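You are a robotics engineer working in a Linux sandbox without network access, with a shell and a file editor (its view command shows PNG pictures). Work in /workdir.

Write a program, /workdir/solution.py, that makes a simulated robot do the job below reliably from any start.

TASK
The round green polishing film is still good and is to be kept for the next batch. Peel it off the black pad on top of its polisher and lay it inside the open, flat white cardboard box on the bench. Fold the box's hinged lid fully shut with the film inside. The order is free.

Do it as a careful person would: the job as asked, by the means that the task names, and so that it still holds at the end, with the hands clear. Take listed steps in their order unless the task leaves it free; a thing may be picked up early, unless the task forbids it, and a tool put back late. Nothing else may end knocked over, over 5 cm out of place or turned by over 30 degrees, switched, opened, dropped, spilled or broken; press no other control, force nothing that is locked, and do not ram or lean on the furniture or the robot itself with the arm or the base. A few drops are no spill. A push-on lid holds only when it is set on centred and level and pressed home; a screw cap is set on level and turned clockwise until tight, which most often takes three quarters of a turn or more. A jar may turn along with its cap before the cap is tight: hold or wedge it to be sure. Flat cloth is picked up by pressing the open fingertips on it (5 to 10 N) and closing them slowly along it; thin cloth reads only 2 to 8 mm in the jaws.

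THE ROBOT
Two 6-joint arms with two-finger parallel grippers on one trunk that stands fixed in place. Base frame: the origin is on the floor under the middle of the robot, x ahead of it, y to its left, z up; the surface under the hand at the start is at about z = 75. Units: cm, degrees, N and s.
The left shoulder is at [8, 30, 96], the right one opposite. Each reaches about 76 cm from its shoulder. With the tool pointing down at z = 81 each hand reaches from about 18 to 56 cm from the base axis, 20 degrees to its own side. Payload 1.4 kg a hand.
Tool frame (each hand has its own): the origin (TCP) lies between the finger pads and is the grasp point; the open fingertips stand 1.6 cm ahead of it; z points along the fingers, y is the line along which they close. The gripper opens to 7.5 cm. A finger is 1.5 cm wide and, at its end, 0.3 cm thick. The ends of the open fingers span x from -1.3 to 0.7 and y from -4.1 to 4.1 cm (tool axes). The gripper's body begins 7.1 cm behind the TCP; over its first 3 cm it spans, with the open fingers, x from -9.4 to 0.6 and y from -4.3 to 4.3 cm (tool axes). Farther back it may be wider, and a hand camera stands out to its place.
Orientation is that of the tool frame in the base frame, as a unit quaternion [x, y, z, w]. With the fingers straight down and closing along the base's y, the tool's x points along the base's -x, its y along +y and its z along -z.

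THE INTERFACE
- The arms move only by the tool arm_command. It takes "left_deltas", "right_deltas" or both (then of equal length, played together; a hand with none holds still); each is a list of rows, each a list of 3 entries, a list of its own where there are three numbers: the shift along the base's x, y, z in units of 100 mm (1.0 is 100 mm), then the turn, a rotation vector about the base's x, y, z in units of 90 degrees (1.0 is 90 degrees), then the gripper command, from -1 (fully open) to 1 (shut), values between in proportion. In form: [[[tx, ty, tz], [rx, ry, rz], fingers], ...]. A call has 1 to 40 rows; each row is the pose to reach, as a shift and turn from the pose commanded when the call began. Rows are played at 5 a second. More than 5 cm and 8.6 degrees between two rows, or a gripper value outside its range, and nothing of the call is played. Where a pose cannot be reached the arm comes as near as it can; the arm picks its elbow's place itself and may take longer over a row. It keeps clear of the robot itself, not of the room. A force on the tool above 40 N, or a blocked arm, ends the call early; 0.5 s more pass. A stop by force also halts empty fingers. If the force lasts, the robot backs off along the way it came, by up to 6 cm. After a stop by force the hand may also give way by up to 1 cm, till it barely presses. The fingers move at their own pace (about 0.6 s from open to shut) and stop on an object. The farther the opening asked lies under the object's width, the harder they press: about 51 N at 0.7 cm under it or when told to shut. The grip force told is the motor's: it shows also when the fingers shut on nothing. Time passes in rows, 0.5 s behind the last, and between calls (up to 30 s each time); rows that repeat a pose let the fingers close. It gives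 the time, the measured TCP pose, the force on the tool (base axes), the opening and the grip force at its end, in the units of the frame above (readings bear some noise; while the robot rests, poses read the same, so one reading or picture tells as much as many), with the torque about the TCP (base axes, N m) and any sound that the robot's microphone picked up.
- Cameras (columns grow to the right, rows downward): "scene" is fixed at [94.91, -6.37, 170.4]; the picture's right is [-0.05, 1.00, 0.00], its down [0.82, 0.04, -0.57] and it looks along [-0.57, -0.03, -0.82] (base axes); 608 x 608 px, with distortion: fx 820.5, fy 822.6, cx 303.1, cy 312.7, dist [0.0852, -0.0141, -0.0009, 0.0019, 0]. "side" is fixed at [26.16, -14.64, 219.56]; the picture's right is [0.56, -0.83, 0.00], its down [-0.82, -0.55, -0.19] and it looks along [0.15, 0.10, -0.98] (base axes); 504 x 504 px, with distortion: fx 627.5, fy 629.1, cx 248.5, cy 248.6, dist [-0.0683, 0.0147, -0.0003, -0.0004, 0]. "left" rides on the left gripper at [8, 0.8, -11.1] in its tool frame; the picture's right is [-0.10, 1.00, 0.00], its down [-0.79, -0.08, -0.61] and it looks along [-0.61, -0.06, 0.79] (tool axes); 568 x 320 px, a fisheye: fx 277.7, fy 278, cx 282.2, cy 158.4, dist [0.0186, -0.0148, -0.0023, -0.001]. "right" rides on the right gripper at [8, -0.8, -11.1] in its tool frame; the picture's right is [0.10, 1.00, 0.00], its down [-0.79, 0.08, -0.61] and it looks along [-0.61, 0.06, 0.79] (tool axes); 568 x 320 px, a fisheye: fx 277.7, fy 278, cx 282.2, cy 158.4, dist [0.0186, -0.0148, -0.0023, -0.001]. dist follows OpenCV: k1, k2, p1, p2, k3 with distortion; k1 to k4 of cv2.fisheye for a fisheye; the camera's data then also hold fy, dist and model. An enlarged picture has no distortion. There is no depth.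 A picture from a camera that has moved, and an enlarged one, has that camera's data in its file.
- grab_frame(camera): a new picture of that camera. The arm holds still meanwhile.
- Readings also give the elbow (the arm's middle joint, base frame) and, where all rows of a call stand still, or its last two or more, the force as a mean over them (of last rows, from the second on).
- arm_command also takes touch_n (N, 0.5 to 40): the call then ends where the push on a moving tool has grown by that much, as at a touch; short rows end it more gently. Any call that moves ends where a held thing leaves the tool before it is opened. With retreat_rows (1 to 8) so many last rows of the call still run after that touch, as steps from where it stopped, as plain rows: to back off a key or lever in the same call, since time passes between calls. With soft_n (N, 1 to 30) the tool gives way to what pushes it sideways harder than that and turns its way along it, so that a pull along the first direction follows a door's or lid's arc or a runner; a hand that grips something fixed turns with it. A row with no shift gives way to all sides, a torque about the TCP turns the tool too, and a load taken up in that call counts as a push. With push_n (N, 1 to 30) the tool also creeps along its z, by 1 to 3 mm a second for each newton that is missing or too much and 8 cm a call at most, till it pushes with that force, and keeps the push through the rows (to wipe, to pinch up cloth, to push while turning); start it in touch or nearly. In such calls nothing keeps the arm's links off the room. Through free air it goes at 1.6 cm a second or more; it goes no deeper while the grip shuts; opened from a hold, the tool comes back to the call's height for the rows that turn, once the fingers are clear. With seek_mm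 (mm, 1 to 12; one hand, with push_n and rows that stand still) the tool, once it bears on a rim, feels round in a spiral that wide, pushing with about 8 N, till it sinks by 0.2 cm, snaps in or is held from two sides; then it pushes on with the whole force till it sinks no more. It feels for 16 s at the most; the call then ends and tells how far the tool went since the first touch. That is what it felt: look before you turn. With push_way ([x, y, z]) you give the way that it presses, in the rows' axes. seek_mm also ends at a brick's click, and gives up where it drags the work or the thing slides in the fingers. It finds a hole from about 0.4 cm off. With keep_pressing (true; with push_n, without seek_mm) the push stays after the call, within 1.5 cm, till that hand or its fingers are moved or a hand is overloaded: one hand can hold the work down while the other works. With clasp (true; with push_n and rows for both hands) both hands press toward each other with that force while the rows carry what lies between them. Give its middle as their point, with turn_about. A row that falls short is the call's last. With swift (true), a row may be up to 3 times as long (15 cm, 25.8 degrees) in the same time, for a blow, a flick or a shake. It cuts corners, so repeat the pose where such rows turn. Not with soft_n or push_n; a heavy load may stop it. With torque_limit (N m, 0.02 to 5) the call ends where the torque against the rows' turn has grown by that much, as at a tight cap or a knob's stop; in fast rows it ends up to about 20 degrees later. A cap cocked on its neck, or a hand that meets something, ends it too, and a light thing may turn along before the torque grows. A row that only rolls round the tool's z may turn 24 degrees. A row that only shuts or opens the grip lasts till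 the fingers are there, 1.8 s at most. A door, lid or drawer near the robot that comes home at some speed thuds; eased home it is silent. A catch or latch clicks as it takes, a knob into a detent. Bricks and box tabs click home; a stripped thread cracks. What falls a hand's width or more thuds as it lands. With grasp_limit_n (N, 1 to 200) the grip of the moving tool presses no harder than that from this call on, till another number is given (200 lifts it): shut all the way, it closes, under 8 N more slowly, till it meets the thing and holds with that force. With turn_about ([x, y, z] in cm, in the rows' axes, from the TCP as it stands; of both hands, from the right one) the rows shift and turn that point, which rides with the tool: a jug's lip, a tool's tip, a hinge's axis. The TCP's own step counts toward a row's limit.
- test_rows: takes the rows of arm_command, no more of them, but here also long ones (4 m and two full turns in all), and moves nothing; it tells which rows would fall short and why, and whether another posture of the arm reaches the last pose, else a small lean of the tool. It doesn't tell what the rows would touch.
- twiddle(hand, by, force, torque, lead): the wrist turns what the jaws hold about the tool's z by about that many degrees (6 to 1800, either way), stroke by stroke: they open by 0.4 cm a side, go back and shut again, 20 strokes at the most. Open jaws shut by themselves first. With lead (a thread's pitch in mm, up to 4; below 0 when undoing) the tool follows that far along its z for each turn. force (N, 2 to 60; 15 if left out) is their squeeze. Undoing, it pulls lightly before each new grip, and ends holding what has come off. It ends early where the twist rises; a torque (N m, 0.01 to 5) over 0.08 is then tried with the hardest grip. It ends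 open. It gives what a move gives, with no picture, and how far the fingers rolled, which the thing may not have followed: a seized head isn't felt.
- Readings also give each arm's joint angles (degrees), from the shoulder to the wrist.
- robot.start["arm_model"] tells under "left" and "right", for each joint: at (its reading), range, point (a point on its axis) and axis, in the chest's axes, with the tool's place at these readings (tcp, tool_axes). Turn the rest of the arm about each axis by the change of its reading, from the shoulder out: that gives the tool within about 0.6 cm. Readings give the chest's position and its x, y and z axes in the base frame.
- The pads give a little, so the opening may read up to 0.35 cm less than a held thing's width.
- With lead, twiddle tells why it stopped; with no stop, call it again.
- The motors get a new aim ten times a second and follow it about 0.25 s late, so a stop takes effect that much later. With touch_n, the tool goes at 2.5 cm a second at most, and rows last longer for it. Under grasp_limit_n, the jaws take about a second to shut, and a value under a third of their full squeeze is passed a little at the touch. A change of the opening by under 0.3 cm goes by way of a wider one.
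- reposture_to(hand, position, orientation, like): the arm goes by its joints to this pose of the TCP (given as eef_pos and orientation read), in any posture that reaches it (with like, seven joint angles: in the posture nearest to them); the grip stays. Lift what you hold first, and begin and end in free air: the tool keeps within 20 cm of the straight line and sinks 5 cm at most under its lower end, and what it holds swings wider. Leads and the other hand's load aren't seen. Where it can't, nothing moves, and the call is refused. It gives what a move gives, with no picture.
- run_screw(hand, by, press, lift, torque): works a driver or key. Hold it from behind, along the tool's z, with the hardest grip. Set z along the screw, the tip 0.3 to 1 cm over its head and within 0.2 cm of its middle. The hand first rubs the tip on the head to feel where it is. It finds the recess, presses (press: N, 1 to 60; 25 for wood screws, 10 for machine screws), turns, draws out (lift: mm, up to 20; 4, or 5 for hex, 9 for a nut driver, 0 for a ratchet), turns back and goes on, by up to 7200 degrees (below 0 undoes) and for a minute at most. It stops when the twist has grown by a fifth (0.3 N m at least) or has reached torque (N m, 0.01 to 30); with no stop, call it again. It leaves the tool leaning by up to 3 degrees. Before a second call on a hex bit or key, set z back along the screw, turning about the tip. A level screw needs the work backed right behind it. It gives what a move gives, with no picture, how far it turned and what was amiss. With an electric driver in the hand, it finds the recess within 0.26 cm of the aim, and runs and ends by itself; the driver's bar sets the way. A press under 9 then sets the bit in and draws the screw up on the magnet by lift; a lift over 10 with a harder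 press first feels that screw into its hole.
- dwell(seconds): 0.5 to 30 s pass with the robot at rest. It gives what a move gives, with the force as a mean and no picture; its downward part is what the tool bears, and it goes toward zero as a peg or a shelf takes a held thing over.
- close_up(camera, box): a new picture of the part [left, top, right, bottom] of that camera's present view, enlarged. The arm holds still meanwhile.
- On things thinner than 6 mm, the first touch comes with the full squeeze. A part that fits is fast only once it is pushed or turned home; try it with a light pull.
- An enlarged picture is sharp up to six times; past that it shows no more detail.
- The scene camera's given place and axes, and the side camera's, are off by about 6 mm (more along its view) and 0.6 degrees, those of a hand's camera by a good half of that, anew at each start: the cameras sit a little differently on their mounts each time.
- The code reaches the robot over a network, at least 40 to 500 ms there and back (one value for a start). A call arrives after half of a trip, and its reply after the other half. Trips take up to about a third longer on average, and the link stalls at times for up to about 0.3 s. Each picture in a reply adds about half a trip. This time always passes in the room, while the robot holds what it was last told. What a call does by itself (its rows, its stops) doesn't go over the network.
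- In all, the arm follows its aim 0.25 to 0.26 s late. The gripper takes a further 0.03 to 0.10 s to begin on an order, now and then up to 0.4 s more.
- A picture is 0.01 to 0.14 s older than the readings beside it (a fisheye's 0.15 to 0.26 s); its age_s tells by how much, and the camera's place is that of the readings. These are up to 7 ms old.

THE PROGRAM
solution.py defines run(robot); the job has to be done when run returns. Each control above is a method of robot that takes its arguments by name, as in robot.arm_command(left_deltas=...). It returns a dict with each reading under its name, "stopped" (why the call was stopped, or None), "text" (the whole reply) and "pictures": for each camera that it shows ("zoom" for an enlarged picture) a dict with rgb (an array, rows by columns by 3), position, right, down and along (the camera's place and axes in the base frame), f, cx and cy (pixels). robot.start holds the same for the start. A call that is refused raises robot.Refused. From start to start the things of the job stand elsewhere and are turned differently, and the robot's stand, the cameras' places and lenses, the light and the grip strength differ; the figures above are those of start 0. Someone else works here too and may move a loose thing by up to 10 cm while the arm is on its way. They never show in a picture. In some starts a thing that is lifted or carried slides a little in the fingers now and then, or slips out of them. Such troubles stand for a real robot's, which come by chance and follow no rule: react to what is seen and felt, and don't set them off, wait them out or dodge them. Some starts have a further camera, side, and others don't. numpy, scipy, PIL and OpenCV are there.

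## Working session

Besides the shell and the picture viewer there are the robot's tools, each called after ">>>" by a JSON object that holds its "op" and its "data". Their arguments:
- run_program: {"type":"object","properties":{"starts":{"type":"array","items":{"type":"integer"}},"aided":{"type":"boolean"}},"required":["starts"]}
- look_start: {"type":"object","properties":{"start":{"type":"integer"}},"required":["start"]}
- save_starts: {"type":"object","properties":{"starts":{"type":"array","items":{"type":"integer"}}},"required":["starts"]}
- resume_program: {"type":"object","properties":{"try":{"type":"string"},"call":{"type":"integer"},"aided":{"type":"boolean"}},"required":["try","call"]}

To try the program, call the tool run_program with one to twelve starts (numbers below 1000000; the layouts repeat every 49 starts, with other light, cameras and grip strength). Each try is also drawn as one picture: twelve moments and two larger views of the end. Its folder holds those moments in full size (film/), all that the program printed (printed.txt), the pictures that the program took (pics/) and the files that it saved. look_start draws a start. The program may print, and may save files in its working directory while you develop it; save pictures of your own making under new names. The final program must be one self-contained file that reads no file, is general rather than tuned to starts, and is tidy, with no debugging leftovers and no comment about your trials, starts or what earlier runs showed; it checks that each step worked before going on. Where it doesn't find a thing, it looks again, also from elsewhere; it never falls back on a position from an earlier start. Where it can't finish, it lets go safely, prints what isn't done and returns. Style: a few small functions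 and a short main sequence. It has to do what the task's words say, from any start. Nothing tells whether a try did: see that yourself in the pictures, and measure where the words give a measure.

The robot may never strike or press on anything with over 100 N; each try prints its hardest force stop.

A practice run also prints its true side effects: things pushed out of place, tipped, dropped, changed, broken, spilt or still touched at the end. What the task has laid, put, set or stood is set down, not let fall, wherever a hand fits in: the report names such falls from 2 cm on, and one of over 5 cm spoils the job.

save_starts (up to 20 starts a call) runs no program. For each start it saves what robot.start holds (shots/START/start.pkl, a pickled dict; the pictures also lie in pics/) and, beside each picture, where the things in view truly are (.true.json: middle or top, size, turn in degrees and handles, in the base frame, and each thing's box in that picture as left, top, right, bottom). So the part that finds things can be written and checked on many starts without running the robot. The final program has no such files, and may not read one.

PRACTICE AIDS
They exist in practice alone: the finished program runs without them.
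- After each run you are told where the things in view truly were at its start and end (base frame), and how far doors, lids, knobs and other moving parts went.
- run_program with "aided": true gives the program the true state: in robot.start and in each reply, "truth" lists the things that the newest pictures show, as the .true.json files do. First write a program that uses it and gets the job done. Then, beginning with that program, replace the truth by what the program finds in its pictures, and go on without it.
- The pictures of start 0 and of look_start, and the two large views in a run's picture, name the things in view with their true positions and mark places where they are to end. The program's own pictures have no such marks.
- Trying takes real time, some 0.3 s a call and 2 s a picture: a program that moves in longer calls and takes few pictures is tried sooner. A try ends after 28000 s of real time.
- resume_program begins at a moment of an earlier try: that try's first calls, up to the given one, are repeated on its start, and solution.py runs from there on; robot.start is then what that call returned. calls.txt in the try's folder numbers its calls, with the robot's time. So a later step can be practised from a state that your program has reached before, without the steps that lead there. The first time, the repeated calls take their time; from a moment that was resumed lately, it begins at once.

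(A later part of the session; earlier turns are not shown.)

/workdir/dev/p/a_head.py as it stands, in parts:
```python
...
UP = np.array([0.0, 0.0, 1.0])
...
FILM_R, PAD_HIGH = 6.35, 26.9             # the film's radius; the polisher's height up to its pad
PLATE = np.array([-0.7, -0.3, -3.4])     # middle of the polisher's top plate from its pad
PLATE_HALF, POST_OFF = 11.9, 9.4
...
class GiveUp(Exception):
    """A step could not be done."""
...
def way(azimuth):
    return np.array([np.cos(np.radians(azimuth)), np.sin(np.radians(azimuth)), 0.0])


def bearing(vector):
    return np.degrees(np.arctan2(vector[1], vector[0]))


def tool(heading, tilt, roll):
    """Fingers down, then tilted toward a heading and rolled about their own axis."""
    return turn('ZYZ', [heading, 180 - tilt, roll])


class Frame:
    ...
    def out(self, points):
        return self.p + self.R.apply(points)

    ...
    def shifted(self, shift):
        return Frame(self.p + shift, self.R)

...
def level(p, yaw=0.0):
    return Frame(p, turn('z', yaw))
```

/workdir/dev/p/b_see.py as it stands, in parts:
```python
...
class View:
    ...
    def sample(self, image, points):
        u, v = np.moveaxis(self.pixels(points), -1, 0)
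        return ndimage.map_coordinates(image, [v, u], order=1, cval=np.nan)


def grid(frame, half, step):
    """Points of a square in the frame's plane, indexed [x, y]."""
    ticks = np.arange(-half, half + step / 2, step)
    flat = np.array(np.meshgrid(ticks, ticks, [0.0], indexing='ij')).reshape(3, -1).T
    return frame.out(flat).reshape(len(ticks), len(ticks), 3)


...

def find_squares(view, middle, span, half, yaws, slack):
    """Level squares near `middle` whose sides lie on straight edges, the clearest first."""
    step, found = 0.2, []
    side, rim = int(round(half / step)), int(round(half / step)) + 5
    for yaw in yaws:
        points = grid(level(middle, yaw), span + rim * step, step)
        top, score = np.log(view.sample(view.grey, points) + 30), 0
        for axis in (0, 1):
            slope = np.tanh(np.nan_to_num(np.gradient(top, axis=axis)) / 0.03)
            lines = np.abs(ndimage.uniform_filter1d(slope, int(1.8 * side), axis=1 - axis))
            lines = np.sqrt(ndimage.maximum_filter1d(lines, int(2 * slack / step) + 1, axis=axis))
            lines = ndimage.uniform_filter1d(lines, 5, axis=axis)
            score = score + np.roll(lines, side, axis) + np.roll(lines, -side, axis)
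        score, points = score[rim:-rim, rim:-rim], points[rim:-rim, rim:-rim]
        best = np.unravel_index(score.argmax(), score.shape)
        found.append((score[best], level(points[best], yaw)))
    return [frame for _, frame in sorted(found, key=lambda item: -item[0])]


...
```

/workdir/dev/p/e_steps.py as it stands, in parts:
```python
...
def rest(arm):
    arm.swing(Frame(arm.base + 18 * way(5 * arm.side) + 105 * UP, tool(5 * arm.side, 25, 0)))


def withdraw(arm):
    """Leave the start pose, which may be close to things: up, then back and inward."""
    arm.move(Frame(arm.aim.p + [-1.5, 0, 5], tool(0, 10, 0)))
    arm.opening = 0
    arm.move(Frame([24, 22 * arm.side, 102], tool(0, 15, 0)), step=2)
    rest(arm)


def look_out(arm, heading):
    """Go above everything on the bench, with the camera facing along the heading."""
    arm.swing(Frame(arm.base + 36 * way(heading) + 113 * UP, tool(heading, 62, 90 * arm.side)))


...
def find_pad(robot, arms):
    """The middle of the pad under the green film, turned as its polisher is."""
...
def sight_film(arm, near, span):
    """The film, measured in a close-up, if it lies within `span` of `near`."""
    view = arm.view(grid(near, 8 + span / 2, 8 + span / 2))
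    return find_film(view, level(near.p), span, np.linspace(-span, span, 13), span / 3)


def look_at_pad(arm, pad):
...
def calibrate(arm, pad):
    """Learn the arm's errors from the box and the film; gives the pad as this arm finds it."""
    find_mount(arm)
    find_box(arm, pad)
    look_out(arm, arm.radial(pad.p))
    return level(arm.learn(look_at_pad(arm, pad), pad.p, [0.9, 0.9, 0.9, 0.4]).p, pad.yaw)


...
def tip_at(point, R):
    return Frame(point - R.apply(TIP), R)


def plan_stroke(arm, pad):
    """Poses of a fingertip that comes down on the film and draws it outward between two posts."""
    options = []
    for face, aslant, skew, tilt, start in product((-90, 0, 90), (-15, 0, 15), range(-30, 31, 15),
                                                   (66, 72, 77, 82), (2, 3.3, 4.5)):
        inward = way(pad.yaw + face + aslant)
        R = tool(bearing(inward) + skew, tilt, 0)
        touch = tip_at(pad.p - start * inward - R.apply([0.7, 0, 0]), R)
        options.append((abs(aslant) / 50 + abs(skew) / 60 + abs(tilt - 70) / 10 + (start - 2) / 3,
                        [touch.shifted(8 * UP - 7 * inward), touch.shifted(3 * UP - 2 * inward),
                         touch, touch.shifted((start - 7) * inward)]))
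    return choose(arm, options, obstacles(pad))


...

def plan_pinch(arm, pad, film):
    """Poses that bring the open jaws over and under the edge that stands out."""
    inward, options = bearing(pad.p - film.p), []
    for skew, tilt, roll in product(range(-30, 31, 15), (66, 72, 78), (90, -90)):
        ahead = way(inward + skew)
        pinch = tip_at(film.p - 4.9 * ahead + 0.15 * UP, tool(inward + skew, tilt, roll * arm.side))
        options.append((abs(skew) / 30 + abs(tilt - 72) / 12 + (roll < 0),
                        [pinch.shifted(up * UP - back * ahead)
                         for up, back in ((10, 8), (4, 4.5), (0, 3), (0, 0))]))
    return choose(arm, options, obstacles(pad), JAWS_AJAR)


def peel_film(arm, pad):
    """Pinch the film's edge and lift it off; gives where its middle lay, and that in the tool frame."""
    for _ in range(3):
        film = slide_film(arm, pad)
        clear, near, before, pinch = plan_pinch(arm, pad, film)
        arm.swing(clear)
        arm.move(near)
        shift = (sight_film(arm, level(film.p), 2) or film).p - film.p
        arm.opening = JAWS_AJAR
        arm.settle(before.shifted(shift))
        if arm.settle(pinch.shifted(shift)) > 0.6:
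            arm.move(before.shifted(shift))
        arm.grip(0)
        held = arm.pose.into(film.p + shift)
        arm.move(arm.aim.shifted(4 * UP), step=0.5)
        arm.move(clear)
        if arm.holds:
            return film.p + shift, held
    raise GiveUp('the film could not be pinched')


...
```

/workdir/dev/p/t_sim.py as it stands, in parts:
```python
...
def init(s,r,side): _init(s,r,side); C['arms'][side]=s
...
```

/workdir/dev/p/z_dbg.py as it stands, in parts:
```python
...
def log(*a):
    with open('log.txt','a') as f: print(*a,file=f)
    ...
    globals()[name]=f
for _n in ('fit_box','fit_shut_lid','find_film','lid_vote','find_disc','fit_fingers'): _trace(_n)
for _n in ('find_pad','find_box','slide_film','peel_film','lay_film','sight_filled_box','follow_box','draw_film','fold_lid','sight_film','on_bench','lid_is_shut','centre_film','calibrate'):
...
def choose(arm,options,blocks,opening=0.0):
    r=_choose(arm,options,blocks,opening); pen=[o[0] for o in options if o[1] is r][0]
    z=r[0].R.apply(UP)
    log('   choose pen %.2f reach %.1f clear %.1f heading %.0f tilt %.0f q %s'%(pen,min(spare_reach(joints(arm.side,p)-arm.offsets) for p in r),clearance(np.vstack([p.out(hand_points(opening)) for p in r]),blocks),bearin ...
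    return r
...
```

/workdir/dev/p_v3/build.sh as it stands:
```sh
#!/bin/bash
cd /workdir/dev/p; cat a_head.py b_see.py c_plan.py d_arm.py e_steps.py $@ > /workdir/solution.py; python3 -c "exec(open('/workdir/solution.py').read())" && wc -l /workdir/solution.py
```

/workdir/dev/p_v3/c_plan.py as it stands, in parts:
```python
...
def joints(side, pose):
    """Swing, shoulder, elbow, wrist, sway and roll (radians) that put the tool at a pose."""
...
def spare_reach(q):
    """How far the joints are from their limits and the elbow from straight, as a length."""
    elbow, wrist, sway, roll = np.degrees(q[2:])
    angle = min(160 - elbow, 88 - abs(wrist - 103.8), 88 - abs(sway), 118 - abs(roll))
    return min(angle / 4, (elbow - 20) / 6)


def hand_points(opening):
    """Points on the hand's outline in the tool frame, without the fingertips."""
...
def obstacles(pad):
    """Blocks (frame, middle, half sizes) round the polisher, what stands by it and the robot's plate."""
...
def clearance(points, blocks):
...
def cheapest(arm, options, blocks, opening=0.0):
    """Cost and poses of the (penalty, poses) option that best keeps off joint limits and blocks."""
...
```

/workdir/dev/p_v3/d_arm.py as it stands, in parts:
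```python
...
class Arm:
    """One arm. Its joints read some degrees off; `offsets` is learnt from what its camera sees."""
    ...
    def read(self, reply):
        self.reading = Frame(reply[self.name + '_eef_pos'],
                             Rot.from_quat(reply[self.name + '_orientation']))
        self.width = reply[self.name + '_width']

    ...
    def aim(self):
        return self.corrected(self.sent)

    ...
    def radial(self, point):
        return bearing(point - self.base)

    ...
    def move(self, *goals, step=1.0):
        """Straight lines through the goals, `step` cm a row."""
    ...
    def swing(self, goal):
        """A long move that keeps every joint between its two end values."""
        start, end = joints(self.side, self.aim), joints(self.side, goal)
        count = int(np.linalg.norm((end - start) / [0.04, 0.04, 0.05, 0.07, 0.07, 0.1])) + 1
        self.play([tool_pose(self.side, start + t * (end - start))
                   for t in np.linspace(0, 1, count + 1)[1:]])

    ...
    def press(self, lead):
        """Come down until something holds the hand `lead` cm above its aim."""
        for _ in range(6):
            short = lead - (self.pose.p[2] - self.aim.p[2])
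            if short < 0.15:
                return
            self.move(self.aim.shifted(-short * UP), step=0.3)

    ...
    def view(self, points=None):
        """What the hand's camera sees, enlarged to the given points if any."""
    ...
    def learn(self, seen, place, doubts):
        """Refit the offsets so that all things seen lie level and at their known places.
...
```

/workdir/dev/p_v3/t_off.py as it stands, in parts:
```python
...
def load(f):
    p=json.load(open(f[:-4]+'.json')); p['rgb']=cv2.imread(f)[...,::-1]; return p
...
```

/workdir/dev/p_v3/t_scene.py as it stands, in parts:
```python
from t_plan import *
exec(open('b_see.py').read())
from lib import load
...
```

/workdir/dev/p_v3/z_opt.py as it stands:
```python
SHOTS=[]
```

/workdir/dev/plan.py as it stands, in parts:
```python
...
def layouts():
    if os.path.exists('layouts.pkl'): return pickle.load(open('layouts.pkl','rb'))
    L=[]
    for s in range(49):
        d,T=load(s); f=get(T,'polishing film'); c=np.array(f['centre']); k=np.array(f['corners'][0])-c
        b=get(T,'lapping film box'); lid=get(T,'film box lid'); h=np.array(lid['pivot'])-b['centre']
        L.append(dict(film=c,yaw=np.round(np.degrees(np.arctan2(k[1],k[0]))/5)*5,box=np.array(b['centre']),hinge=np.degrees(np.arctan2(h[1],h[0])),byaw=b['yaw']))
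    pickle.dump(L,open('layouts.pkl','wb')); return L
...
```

```bash
cd /workdir/dev; rm -rf p_v4; mkdir p_v4; cp p/[a-e]_*.py p_v4/; cd p; python3 - <<'E'
s=open('a_head.py').read()
s=s.replace("""PLATE = np.array""","""PAD_R, TRAY_R = 6.75, 9.0
OVERHANG = 5.0                           # how far off the pad's middle the film is drawn
PLATE = np.array""",1)
open('a_head.py','w').write(s)

s=open('b_see.py').read()
s=s.replace('''def find_squares(''','''def find_tray(view, near):
    """The middle of the black tray under the pad, from its near rim on the lighter plate."""
    spots = grid(level(near), 7, 0.2)
    normals = np.array([way(bearing(view.eye - near) + aside) for aside in range(-80, 81, 5)])
    light = np.log(cv2.GaussianBlur(view.grey, (0, 0), 2) + 10)
    inside, outside = (view.sample(light, spots[:, :, None] + radius * normals)
                       for radius in (TRAY_R - 0.3, TRAY_R + 0.3))
    score = np.tanh(np.nan_to_num(outside - inside) / 0.8).mean(axis=2)
    return spots[np.unravel_index(score.argmax(), score.shape)]


def find_squares(''',1)
open('b_see.py','w').write(s)

s=open('e_steps.py').read()
s=s.replace('''    return level(arm.learn(look_at_pad(arm, pad), pad.p, [0.9, 0.9, 0.9, 0.4]).p, pad.yaw)
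''','''    seen = look_at_pad(arm, pad)
    under = level(seen.p, pad.yaw).out(PLATE)
    to_middle = find_tray(arm.view(grid(pad, 11, 11)), under) - under
    if np.linalg.norm(to_middle) > 1.5:        # the film has been moved on its pad
        seen = seen.shifted(to_middle)
    return level(arm.learn(seen, pad.p, [0.9, 0.9, 0.9, 0.4]).p, pad.yaw)
''')
a=s.index('def plan_stroke'); b=s.index('def plan_pinch')
s=s[:a]+'''def stroke_options(pad, film, goal):
    """Ways for a fingertip to come down on the film and draw it toward a goal, staying on the pad."""
    middle, inward, options = np.array([*film.p[:2], pad.p[2]]), way(bearing(pad.p - goal)), []
    for skew, tilt, ahead in product(range(-30, 31, 15), (66, 72, 77, 82), (-2, 0, 1, 2, 3.3, 4.5)):
        track = np.linspace(middle, goal, 50) + ahead * way(bearing(goal - middle))
        on_pad = np.linalg.norm(track - pad.p, axis=1) < PAD_R
        if on_pad[:20].all():
            R = tool(bearing(inward) + skew, tilt, 0)
            touch, end = (tip_at(spot - R.apply([0.7, 0, 0]), R) for spot in track[on_pad][[0, -1]])
            penalty = abs(skew) / 60 + abs(tilt - 70) / 10 + abs(ahead - 1.5) / 8 + np.mean(~on_pad)
            options.append((penalty, [touch.shifted(8 * UP - 7 * inward),
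                                      touch.shifted(3 * UP - 2 * inward), touch, end]))
    return options


def choose_gap(arm, pad):
    """A place for the film's middle at which its edge stands out between two of the posts."""
    def cost(face, aslant):
        goal = pad.out(OVERHANG * way(face + aslant))
        return cheapest(arm, stroke_options(pad, pad, goal), obstacles(pad))[0] + abs(aslant) / 50

    face, aslant = min(product((90, 180, 270), (-15, 0, 15)), key=lambda gap: cost(*gap))
    return pad.out(OVERHANG * way(face + aslant))


def slide_film(arm, pad):
    """Stroke the film until its edge stands out far enough over the pad's rim; gives the film."""
    goal, lead, left = choose_gap(arm, pad), 1.3, np.inf
    for _ in range(12):
        film = look_at_pad(arm, pad)
        before, left = left, np.linalg.norm((goal - film.p)[:2])
        if left < 1.8:
            return film
        if abs(left - before) < 0.3:
            lead = min(lead + 0.3, 2.2)
        clear, near, touch, end = choose(arm, stroke_options(pad, film, goal), obstacles(pad))
        arm.swing(clear)
        arm.move(near, touch.shifted(1.5 * UP))
        arm.move(touch.shifted(0.3 * UP), step=0.3)
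        arm.press(lead)
        arm.move(arm.aim.shifted(end.p - touch.p), step=0.3)
        arm.move(end.shifted(3 * UP + (touch.p - end.p) / 5), step=0.5)
        arm.move(clear)
    raise GiveUp('the film does not slide on its pad')


'''+s[b:]
s=s.replace('''    for _ in range(3):
        film = slide_film(arm, pad)
''','''    for droop in (0, 0.4, 0.8, 0):
        film = slide_film(arm, pad)
''')
s=s.replace("shift = (sight_film(arm, level(film.p), 2) or film).p - film.p\n","shift = (sight_film(arm, level(film.p), 2) or film).p - film.p - droop * UP\n")
open('e_steps.py','w').write(s)
E
cat t_sim.py; sed -i "s/for _n in ('fit_box',/for _n in ('find_tray','fit_box',/" z_dbg.py
```

```text
import sys,pickle; sys.path.insert(0,'..')
for f in ('a_head','b_see','c_plan','d_arm','e_steps'): exec(open(f+'.py').read())
import plan,inspect,multiprocessing as mp
np.set_printoptions(precision=1,suppress=True,linewidth=200)
L=pickle.load(open('../layouts.pkl','rb')); C={}
HANDS={s:plan.hand(1.0,s) for s in (1,-1)}
def links2(side,q):
    d=way(np.degrees(q[0])); o=np.array([6,30*side,96.])+2*d
    e=o+UPPER_ARM*(np.cos(q[1])*d+np.sin(q[1])*UP); w=e+FOREARM*(np.cos(q[1]-q[2])*d+np.sin(q[1]-q[2])*UP); c=tool_pose(side,q).out(-WRIST)
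    return np.vstack([np.linspace(e,w,10),np.linspace(w,c,4)])
def gaps(arm,pose):
    l=C['l']; H,tag=HANDS[arm.side]; W=pose.out(H); K=links2(arm.side,joints(arm.side,pose)); W=np.vstack([W,K]); rad=np.r_[np.zeros(len(H)),np.full(len(K),3.5)]; tag=np.r_[tag,['link']*len(K)]
    P=Rot.from_euler('z',-l['yaw'],degrees=True).apply(W-l['film']*[1,1,0]); D=plan.env(P)
    for k,v in plan.env(P-[-.64,48.86,0]).items():
        if k not in('bottle','tub'): D[k+'2']=v
    D['lever2']=np.minimum(plan.seg(P-[-.64,48.86,0],(-10.2,-9.6,104),(-14.6,-8.6,105.1))-.9,D['lever2'] if 0 else plan.seg(P-[-.64,48.86,0],(-10,9.2,104),(-14.6,9,105.1))-.9)
    if not C['folding'] or 0: D['lid']=plan.liddist(l,W)
    o=C['arms'][-arm.side]; O=o.sent.out(hand_points(0))[::3]
    if np.linalg.norm(o.sent.p-pose.p)<40: D['other']=np.linalg.norm(W[::7,None]-O,axis=2).min(1).repeat(7)[:len(W)]
    D['platen']=np.where(tag=='tip',9,D['platen'])
    n=min(D,key=lambda n:(D[n]-rad).min()); g=D[n]-rad; return round(g.min(),1),n,str(tag[g.argmin()])
def play(s,poses):
    C['arms'][s.side]=s
    st=[f for f in inspect.stack(0)[1:] if f.function not in ('mv','move','swing','grip','settle','press','job','<module>')]; key=st[0].function+('<'+st[1].function if st[0].function in('rest','look_out','look_down','look_at_pad') else '')
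    for p in poses[::2]+poses[-1:]:
        g=gaps(s,p); r=spare_reach(joints(s.side,p))
        if g<C['min'].get(key,(99,)): C['min'][key]=g
        C['reach'][key]=min(r,C['reach'].get(key,99))
    s.sent=s.reading=poses[-1]; s.width=.14 if C['hold'] else 0; C['rows']+=len(poses)+3
Arm.play=play; Arm.picture=lambda s:None; Arm.press=lambda s,l:None; Arm.learn=lambda s,seen,*a:seen
_init=Arm.__init__
def init(s,r,side): _init(s,r,side); C['arms'][side]=s
Arm.__init__=init
class View:
    def __init__(s,*a): pass
Arm.view=lambda s,p=None:None
fit_fingers=lambda *a:(None,np.zeros(3)); find_squares=lambda *a:[C['box'].shifted(1.4*UP)]; fit_box=lambda *a:(C['box'],np.ones(3))
lid_vote=lambda v,b:float(abs((b.yaw-C['box'].yaw+180)%360-180)<5); find_pad=lambda *a:C['pad']; find_film=lambda v,box,*a:box
_ps=plan_stroke
def plan_stroke(a,p):
    r=_ps(a,p); C['out']=(r[-1].p-r[-2].p)/np.linalg.norm(r[-1].p-r[-2].p); C['n']=0; return r
def sight_film(*a):
    C['n']+=1
    if 'out' in C and C['n']>1: C['hold']=True; return C['pad'].shifted(3.7*C['out'])
    return C['pad']
_lg=let_go
def let_go(*a): C['hold']=False; _lg(*a)
_mv=Arm.move
def mv(s,*g,**k):
    if len(g)>5: C['folding']=True
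    _mv(s,*g,**k)
Arm.move=mv
def lid_is_shut(arm,box): look_down(arm,box.p); C['folder']=arm.side; return True
if len(sys.argv)>2: # PUTBACK
    def lay_film(arm,pad,held):
        look_out(arm, arm.radial(pad.p)); find_box(arm,pad); raise GiveUp('Done')
class R:
    class Refused(Exception): pass
def job(s):
    l=L[s]; C.clear(); C.update(l=l,arms={},min={},reach={},hold=False,folding=False,n=0,rows=0,pad=level(l['film'],l['yaw']),box=level([*l['box'][:2],75],l['hinge']))
    r=R(); r.start=pickle.load(open(f'/workdir/shots/{s}/start.pkl','rb')); import io,contextlib; b=io.StringIO()
    with contextlib.redirect_stdout(b): run(r)
    bad={k:(float(v[0]),*v[1:]) for k,v in C['min'].items() if v[0]<(1.6 if k in('slide_film','peel_film','lay_film','let_go','put_back') else 2.5 if k=='fold_lid' else 3.5)}
    return '%2d %s %ds %s %s %s'%(s,'' if 'Done' in b.getvalue() else b.getvalue(),C['rows']/5,'swap' if C.get('folder')!=(1 if l['film'][1]>0 else -1) else '',str(bad).replace("'",''),{k:round(float(v),1) for k,v in C['reach'].items() if v<2.5} or '')
if __name__=='__main__':
    with mp.Pool(2) as p:
        for o in p.imap(job,eval(sys.argv[1])): print(o,flush=True)
```

```bash
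cd /workdir/dev/p; cat > t_stroke.py <<'E'
from t_peel import *
from multiprocessing import Pool
O={}
for f in ('a_head','b_see','c_plan','d_arm','e_steps'): exec(open('../p_v4/'+f+'.py').read(),O)
L=pickle.load(open('../layouts.pkl','rb'))
class A: offsets=np.zeros(6)
def room(a,poses,pad,op=0): return '%.1f/%.1f'%(min(spare_reach(joints(a.side,p)) for p in poses),clearance(np.vstack([p.out(hand_points(op)) for p in poses]),obstacles(pad)))
def sim(a,pad,goal,film):
    s=''
    for n in range(12):
        if np.linalg.norm((goal-film.p)[:2])<1.8:
            try: return s+'P '+room(a,plan_pinch(a,pad,film),pad,2.2),n
            except GiveUp: return s+'NOPINCH',99
        try: P=choose(a,stroke_options(pad,film,goal),obstacles(pad))
        except GiveUp: return s+'NOROOM',99
        d=P[3].p-P[2].p; l=np.linalg.norm(d); tip=P[2].out([.7,0,1.6]); s+='%.1f@%.1f(%s) '%(l,np.linalg.norm(tip-pad.p),room(a,P,pad)); film=film.shifted(d*max(l-.5,0)/l*.95)
    return s+'ENDLESS',99
def one(i):
    l=L[i]; a=A(); a.side=1 if l['film'][1]>0 else -1; pad=level(l['film'],l['yaw']); goal=choose_gap(a,pad)
    old=O['plan_stroke'](a,O['level'](l['film'],l['yaw'])); od=old[3].p-old[2].p
    out='%2d d%+.0f old %.1f | %s'%(i,(bearing(goal-pad.p)-bearing(od)+180)%360-180,np.linalg.norm(od),sim(a,pad,goal,pad)[0])
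    N=[sim(a,pad,goal,pad.shifted(r*way(bearing(goal-pad.p)+az)))[1] for r in (3,5.5) for az in (0,60,120,180,240,300)]
    return out+' '+''.join('X' if n==99 else str(min(n,9)) for n in N)
if __name__=='__main__':
    for r in Pool(2).imap(one,range(49)): print(r,flush=True)
E
time python3 t_stroke.py
```

```text
 0 d+0 old 5.0 | 4.7@2.0(3.6/2.9) P 8.1/2.1 112222012X22
 1 d+0 old 5.0 | 4.7@2.0(5.7/3.4) P 8.3/2.1 112222012222
 2 d+0 old 5.0 | 4.7@2.0(3.6/2.9) P 8.1/2.1 112222012X22
 3 d+0 old 5.0 | 4.7@2.0(3.6/2.9) P 8.1/2.1 112222012X22
 4 d+0 old 5.0 | 4.7@2.0(3.6/2.9) P 8.1/2.1 112222012X22
 5 d+0 old 3.7 | 3.4@3.3(2.9/3.4) 2.3@3.7(3.3/3.4) P 8.7/2.6 122222012X22
 6 d+0 old 5.0 | 4.7@2.0(3.6/2.9) P 8.1/2.1 112222012X22
 7 d+0 old 5.0 | 4.7@2.0(6.6/3.4) P 9.1/2.1 112222012222
 8 d+0 old 5.0 | 4.7@2.0(3.6/2.9) P 8.1/2.1 112222012X22
 9 d+0 old 5.0 | 4.7@2.0(6.8/3.4) P 7.9/2.1 112222012222
10 d+0 old 5.0 | 4.7@2.0(4.3/3.4) P 7.4/2.1 112222012222
11 d+0 old 5.0 | 4.7@2.0(3.6/2.9) P 8.1/2.1 112222012X22
12 d+0 old 5.0 | 4.7@2.0(3.6/2.9) P 8.1/2.1 112222012X22
13 d+0 old 3.7 | 3.4@3.3(2.9/3.4) 2.3@3.7(3.3/3.4) P 8.7/2.6 122222012X22
14 d+0 old 5.0 | 4.7@2.0(3.6/2.9) P 8.1/2.1 112222012X22
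15 d+0 old 2.5 | 2.2@4.5(3.3/3.4) 1.8@5.0(3.7/3.5) 1.9@4.9(3.6/3.5) P 8.5/2.1 112332012X32
16 d+0 old 3.7 | 3.4@3.3(3.4/2.3) 2.0@4.7(4.2/2.6) P 3.8/1.7 112221023X21
17 d+0 old 5.0 | 4.7@2.0(5.3/3.4) P 8.4/2.1 112222012222
18 d+0 old 5.0 | 4.7@2.0(3.6/2.9) P 8.1/2.1 112222012X22
19 d-0 old 3.7 | 3.4@3.3(3.2/3.0) 2.0@4.7(3.8/2.5) P 6.5/2.2 112221022X22
20 d+0 old 5.0 | 4.7@2.0(3.6/2.9) P 8.1/2.1 112222012X22
21 d+0 old 5.0 | 4.7@2.0(5.2/2.9) P 8.9/2.1 112222012X22
22 d+0 old 5.0 | 4.7@2.0(8.8/3.4) P 9.4/2.1 112222012222
23 d+0 old 5.0 | 4.7@2.0(3.6/3.4) P 8.7/2.1 112222012222
24 d+0 old 2.5 | 2.2@4.5(2.8/2.6) 1.8@5.0(3.1/2.6) 1.9@4.9(3.1/2.6) P 5.2/1.7 133322023X21
25 d+0 old 5.0 | 4.7@2.0(3.6/2.9) P 8.1/2.1 112222012X22
26 d+0 old 2.5 | 2.2@4.5(3.3/3.4) 1.8@5.0(3.7/3.5) 1.9@4.9(3.6/3.5) P 8.5/2.1 112332012X32
27 d+0 old 5.0 | 4.7@2.0(3.6/3.4) P 8.7/2.1 112222012222
28 d+0 old 3.7 | 3.4@3.3(2.9/3.4) 2.3@3.7(3.3/3.4) P 8.7/2.6 122222012X22
29 d+0 old 5.0 | 4.7@2.0(5.2/2.9) P 8.9/2.1 112222012X22
30 d+0 old 2.5 | 2.2@4.5(3.3/3.4) 1.8@5.0(3.7/3.5) 1.9@4.9(3.6/3.5) P 8.5/2.1 112332012X32
31 d+0 old 5.0 | 4.7@2.0(3.6/2.9) P 8.1/2.1 112222012X22
32 d+0 old 5.0 | 4.7@2.0(3.6/3.4) P 7.5/2.1 112222012X22
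33 d+0 old 5.0 | 4.7@2.0(3.6/2.9) P 8.1/2.1 112222012X22
34 d+0 old 5.0 | 4.7@2.0(3.6/2.9) P 8.1/2.1 112222012X22
35 d+0 old 5.0 | 4.7@2.0(6.8/3.4) P 7.9/2.1 112222012222
36 d+0 old 3.7 | 3.4@3.3(2.9/3.4) 2.3@3.7(3.3/3.4) P 8.7/2.6 122222012X22
37 d+0 old 3.7 | 3.4@3.3(2.9/3.4) 2.3@3.7(3.3/3.4) P 8.7/2.6 122222012X22
38 d+0 old 5.0 | 4.7@2.0(3.6/2.9) P 8.1/2.1 112222012X22
39 d+0 old 5.0 | 4.7@2.0(3.6/2.9) P 8.1/2.1 112222012X22
40 d+0 old 5.0 | 4.7@2.0(3.6/2.9) P 8.1/2.1 112222012X22
41 d+0 old 3.7 | 3.4@3.3(2.9/3.4) 2.3@3.7(3.3/3.4) P 8.7/2.6 122222012X22
42 d+0 old 5.0 | 4.7@2.0(3.6/2.9) P 8.1/2.1 112222012X22
43 d+0 old 3.7 | 3.4@3.3(2.9/3.4) 2.3@3.7(3.3/3.4) P 8.7/2.6 122222012X22
44 d+0 old 5.0 | 4.7@2.0(4.6/3.4) P 7.1/2.1 112222012222
45 d+0 old 5.0 | 4.7@2.0(6.6/3.4) P 9.1/2.1 112222012222
46 d+0 old 3.7 | 3.4@3.3(3.5/2.2) 2.0@4.7(4.0/2.6) P 6.3/1.2 13222102XXX2
47 d+0 old 5.0 | 4.7@2.0(6.6/3.4) P 9.1/2.1 112222012222
48 d+0 old 5.0 | 4.7@2.0(7.9/3.4) P 8.7/2.1 112222012222
real	3m34.877s
user	6m32.055s
sys	0m0.423s
```

```bash
cd /workdir/dev/p; sed -i 's/(-2, 0, 1, 2, 3.3, 4.5)/(-2, 0, 1, 2, 3.3, 4.5, 5.5)/' e_steps.py
cat > x_moved.py <<'E'


# ---- test: the robot itself first drags the film off centre, then the whole program starts afresh
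_main=_run
def _run(robot):
    arms=[Arm(robot,1),Arm(robot,-1)]
    for arm in arms: withdraw(arm)
    pad0=find_pad(robot,arms); arm=arms[0] if pad0.p[1]>0 else arms[1]; pad=calibrate(arm,pad0)
    gap=choose_gap(arm,pad); k=int(abs(robot.start['left_eef_pos'][0])*100)%5
    goal=pad.p+4.6*way(bearing(gap-pad.p)+(60,120,180,240,300)[k]); log('TEST goal',k,goal,pad.p)
    for _ in range(4):
        film=look_at_pad(arm,pad)
        if np.linalg.norm((goal-film.p)[:2])<1.0: break
        opts=[]
        for pen,P in stroke_options(pad,film,goal):
            for R in [o[1][2].R for o in stroke_options(pad,pad,gap)[::5]][:0]: pass
        inward=way(bearing(pad.p-gap)); mid=np.array([*film.p[:2],pad.p[2]])
        for skew,tilt,off in product(range(-30,31,15),(66,72,77,82),(0,1.5,3)):
            R=tool(bearing(inward)+skew,tilt,0); a,b=mid-off*inward,goal-off*inward
            if np.linalg.norm(b-pad.p)>6.3: continue
            t,e=(tip_at(s-R.apply([.7,0,0]),R) for s in (a,b)); opts.append((off/3+abs(tilt-70)/10,[t.shifted(8*UP-7*inward),t.shifted(3*UP-2*inward),t,e]))
        clear,near,touch,end=choose(arm,opts,obstacles(pad))
        arm.swing(clear); arm.move(near,touch.shifted(1.5*UP)); arm.move(touch.shifted(.3*UP),step=.3); arm.press(1.3)
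        arm.move(arm.aim.shifted(end.p-touch.p),step=.3); arm.move(end.shifted(3*UP),step=.5); arm.move(clear)
    look_out(arm,arm.radial(pad.p)); rest(arm); log('TEST restart; film was at',film.p-pad.p)
    arm.offsets,arm.sightings,arm.mount=np.zeros(6),[],level([0,0,0])
    global withdraw_,Arm_
    G=globals(); G['withdraw']=lambda a:None; G['Arm']=lambda r,side:arms[0 if side>0 else 1]
    if k%2==0: G['find_pad']=lambda *a:pad0; log('TEST overview from before the move')
    _main(robot)
E
python3 - <<'E'
s=open('x_moved.py').read()
a=s.index("        for pen,P in"); b=s.index("        inward=way")
s=s[:a]+s[b:]
s=s.replace("    global withdraw_,Arm_\n","")
s=s.replace("G['withdraw']=lambda a:None; G['Arm']=lambda r,side:arms[0 if side>0 else 1]","G['withdraw']=lambda a:None; _i=Arm.__init__\n    def init(s,r,side): s.__dict__.update(arms[0 if side>0 else 1].__dict__)\n    Arm.__init__=init")
s=s.replace("    for arm in arms: withdraw(arm)","    for arm in arms: globals()['withdraw'](arm)")
open('x_moved.py','w').write(s)
E
./build.sh z_dbg.py z_opt.py x_moved.py
```

```text
1025 /workdir/solution.py
```

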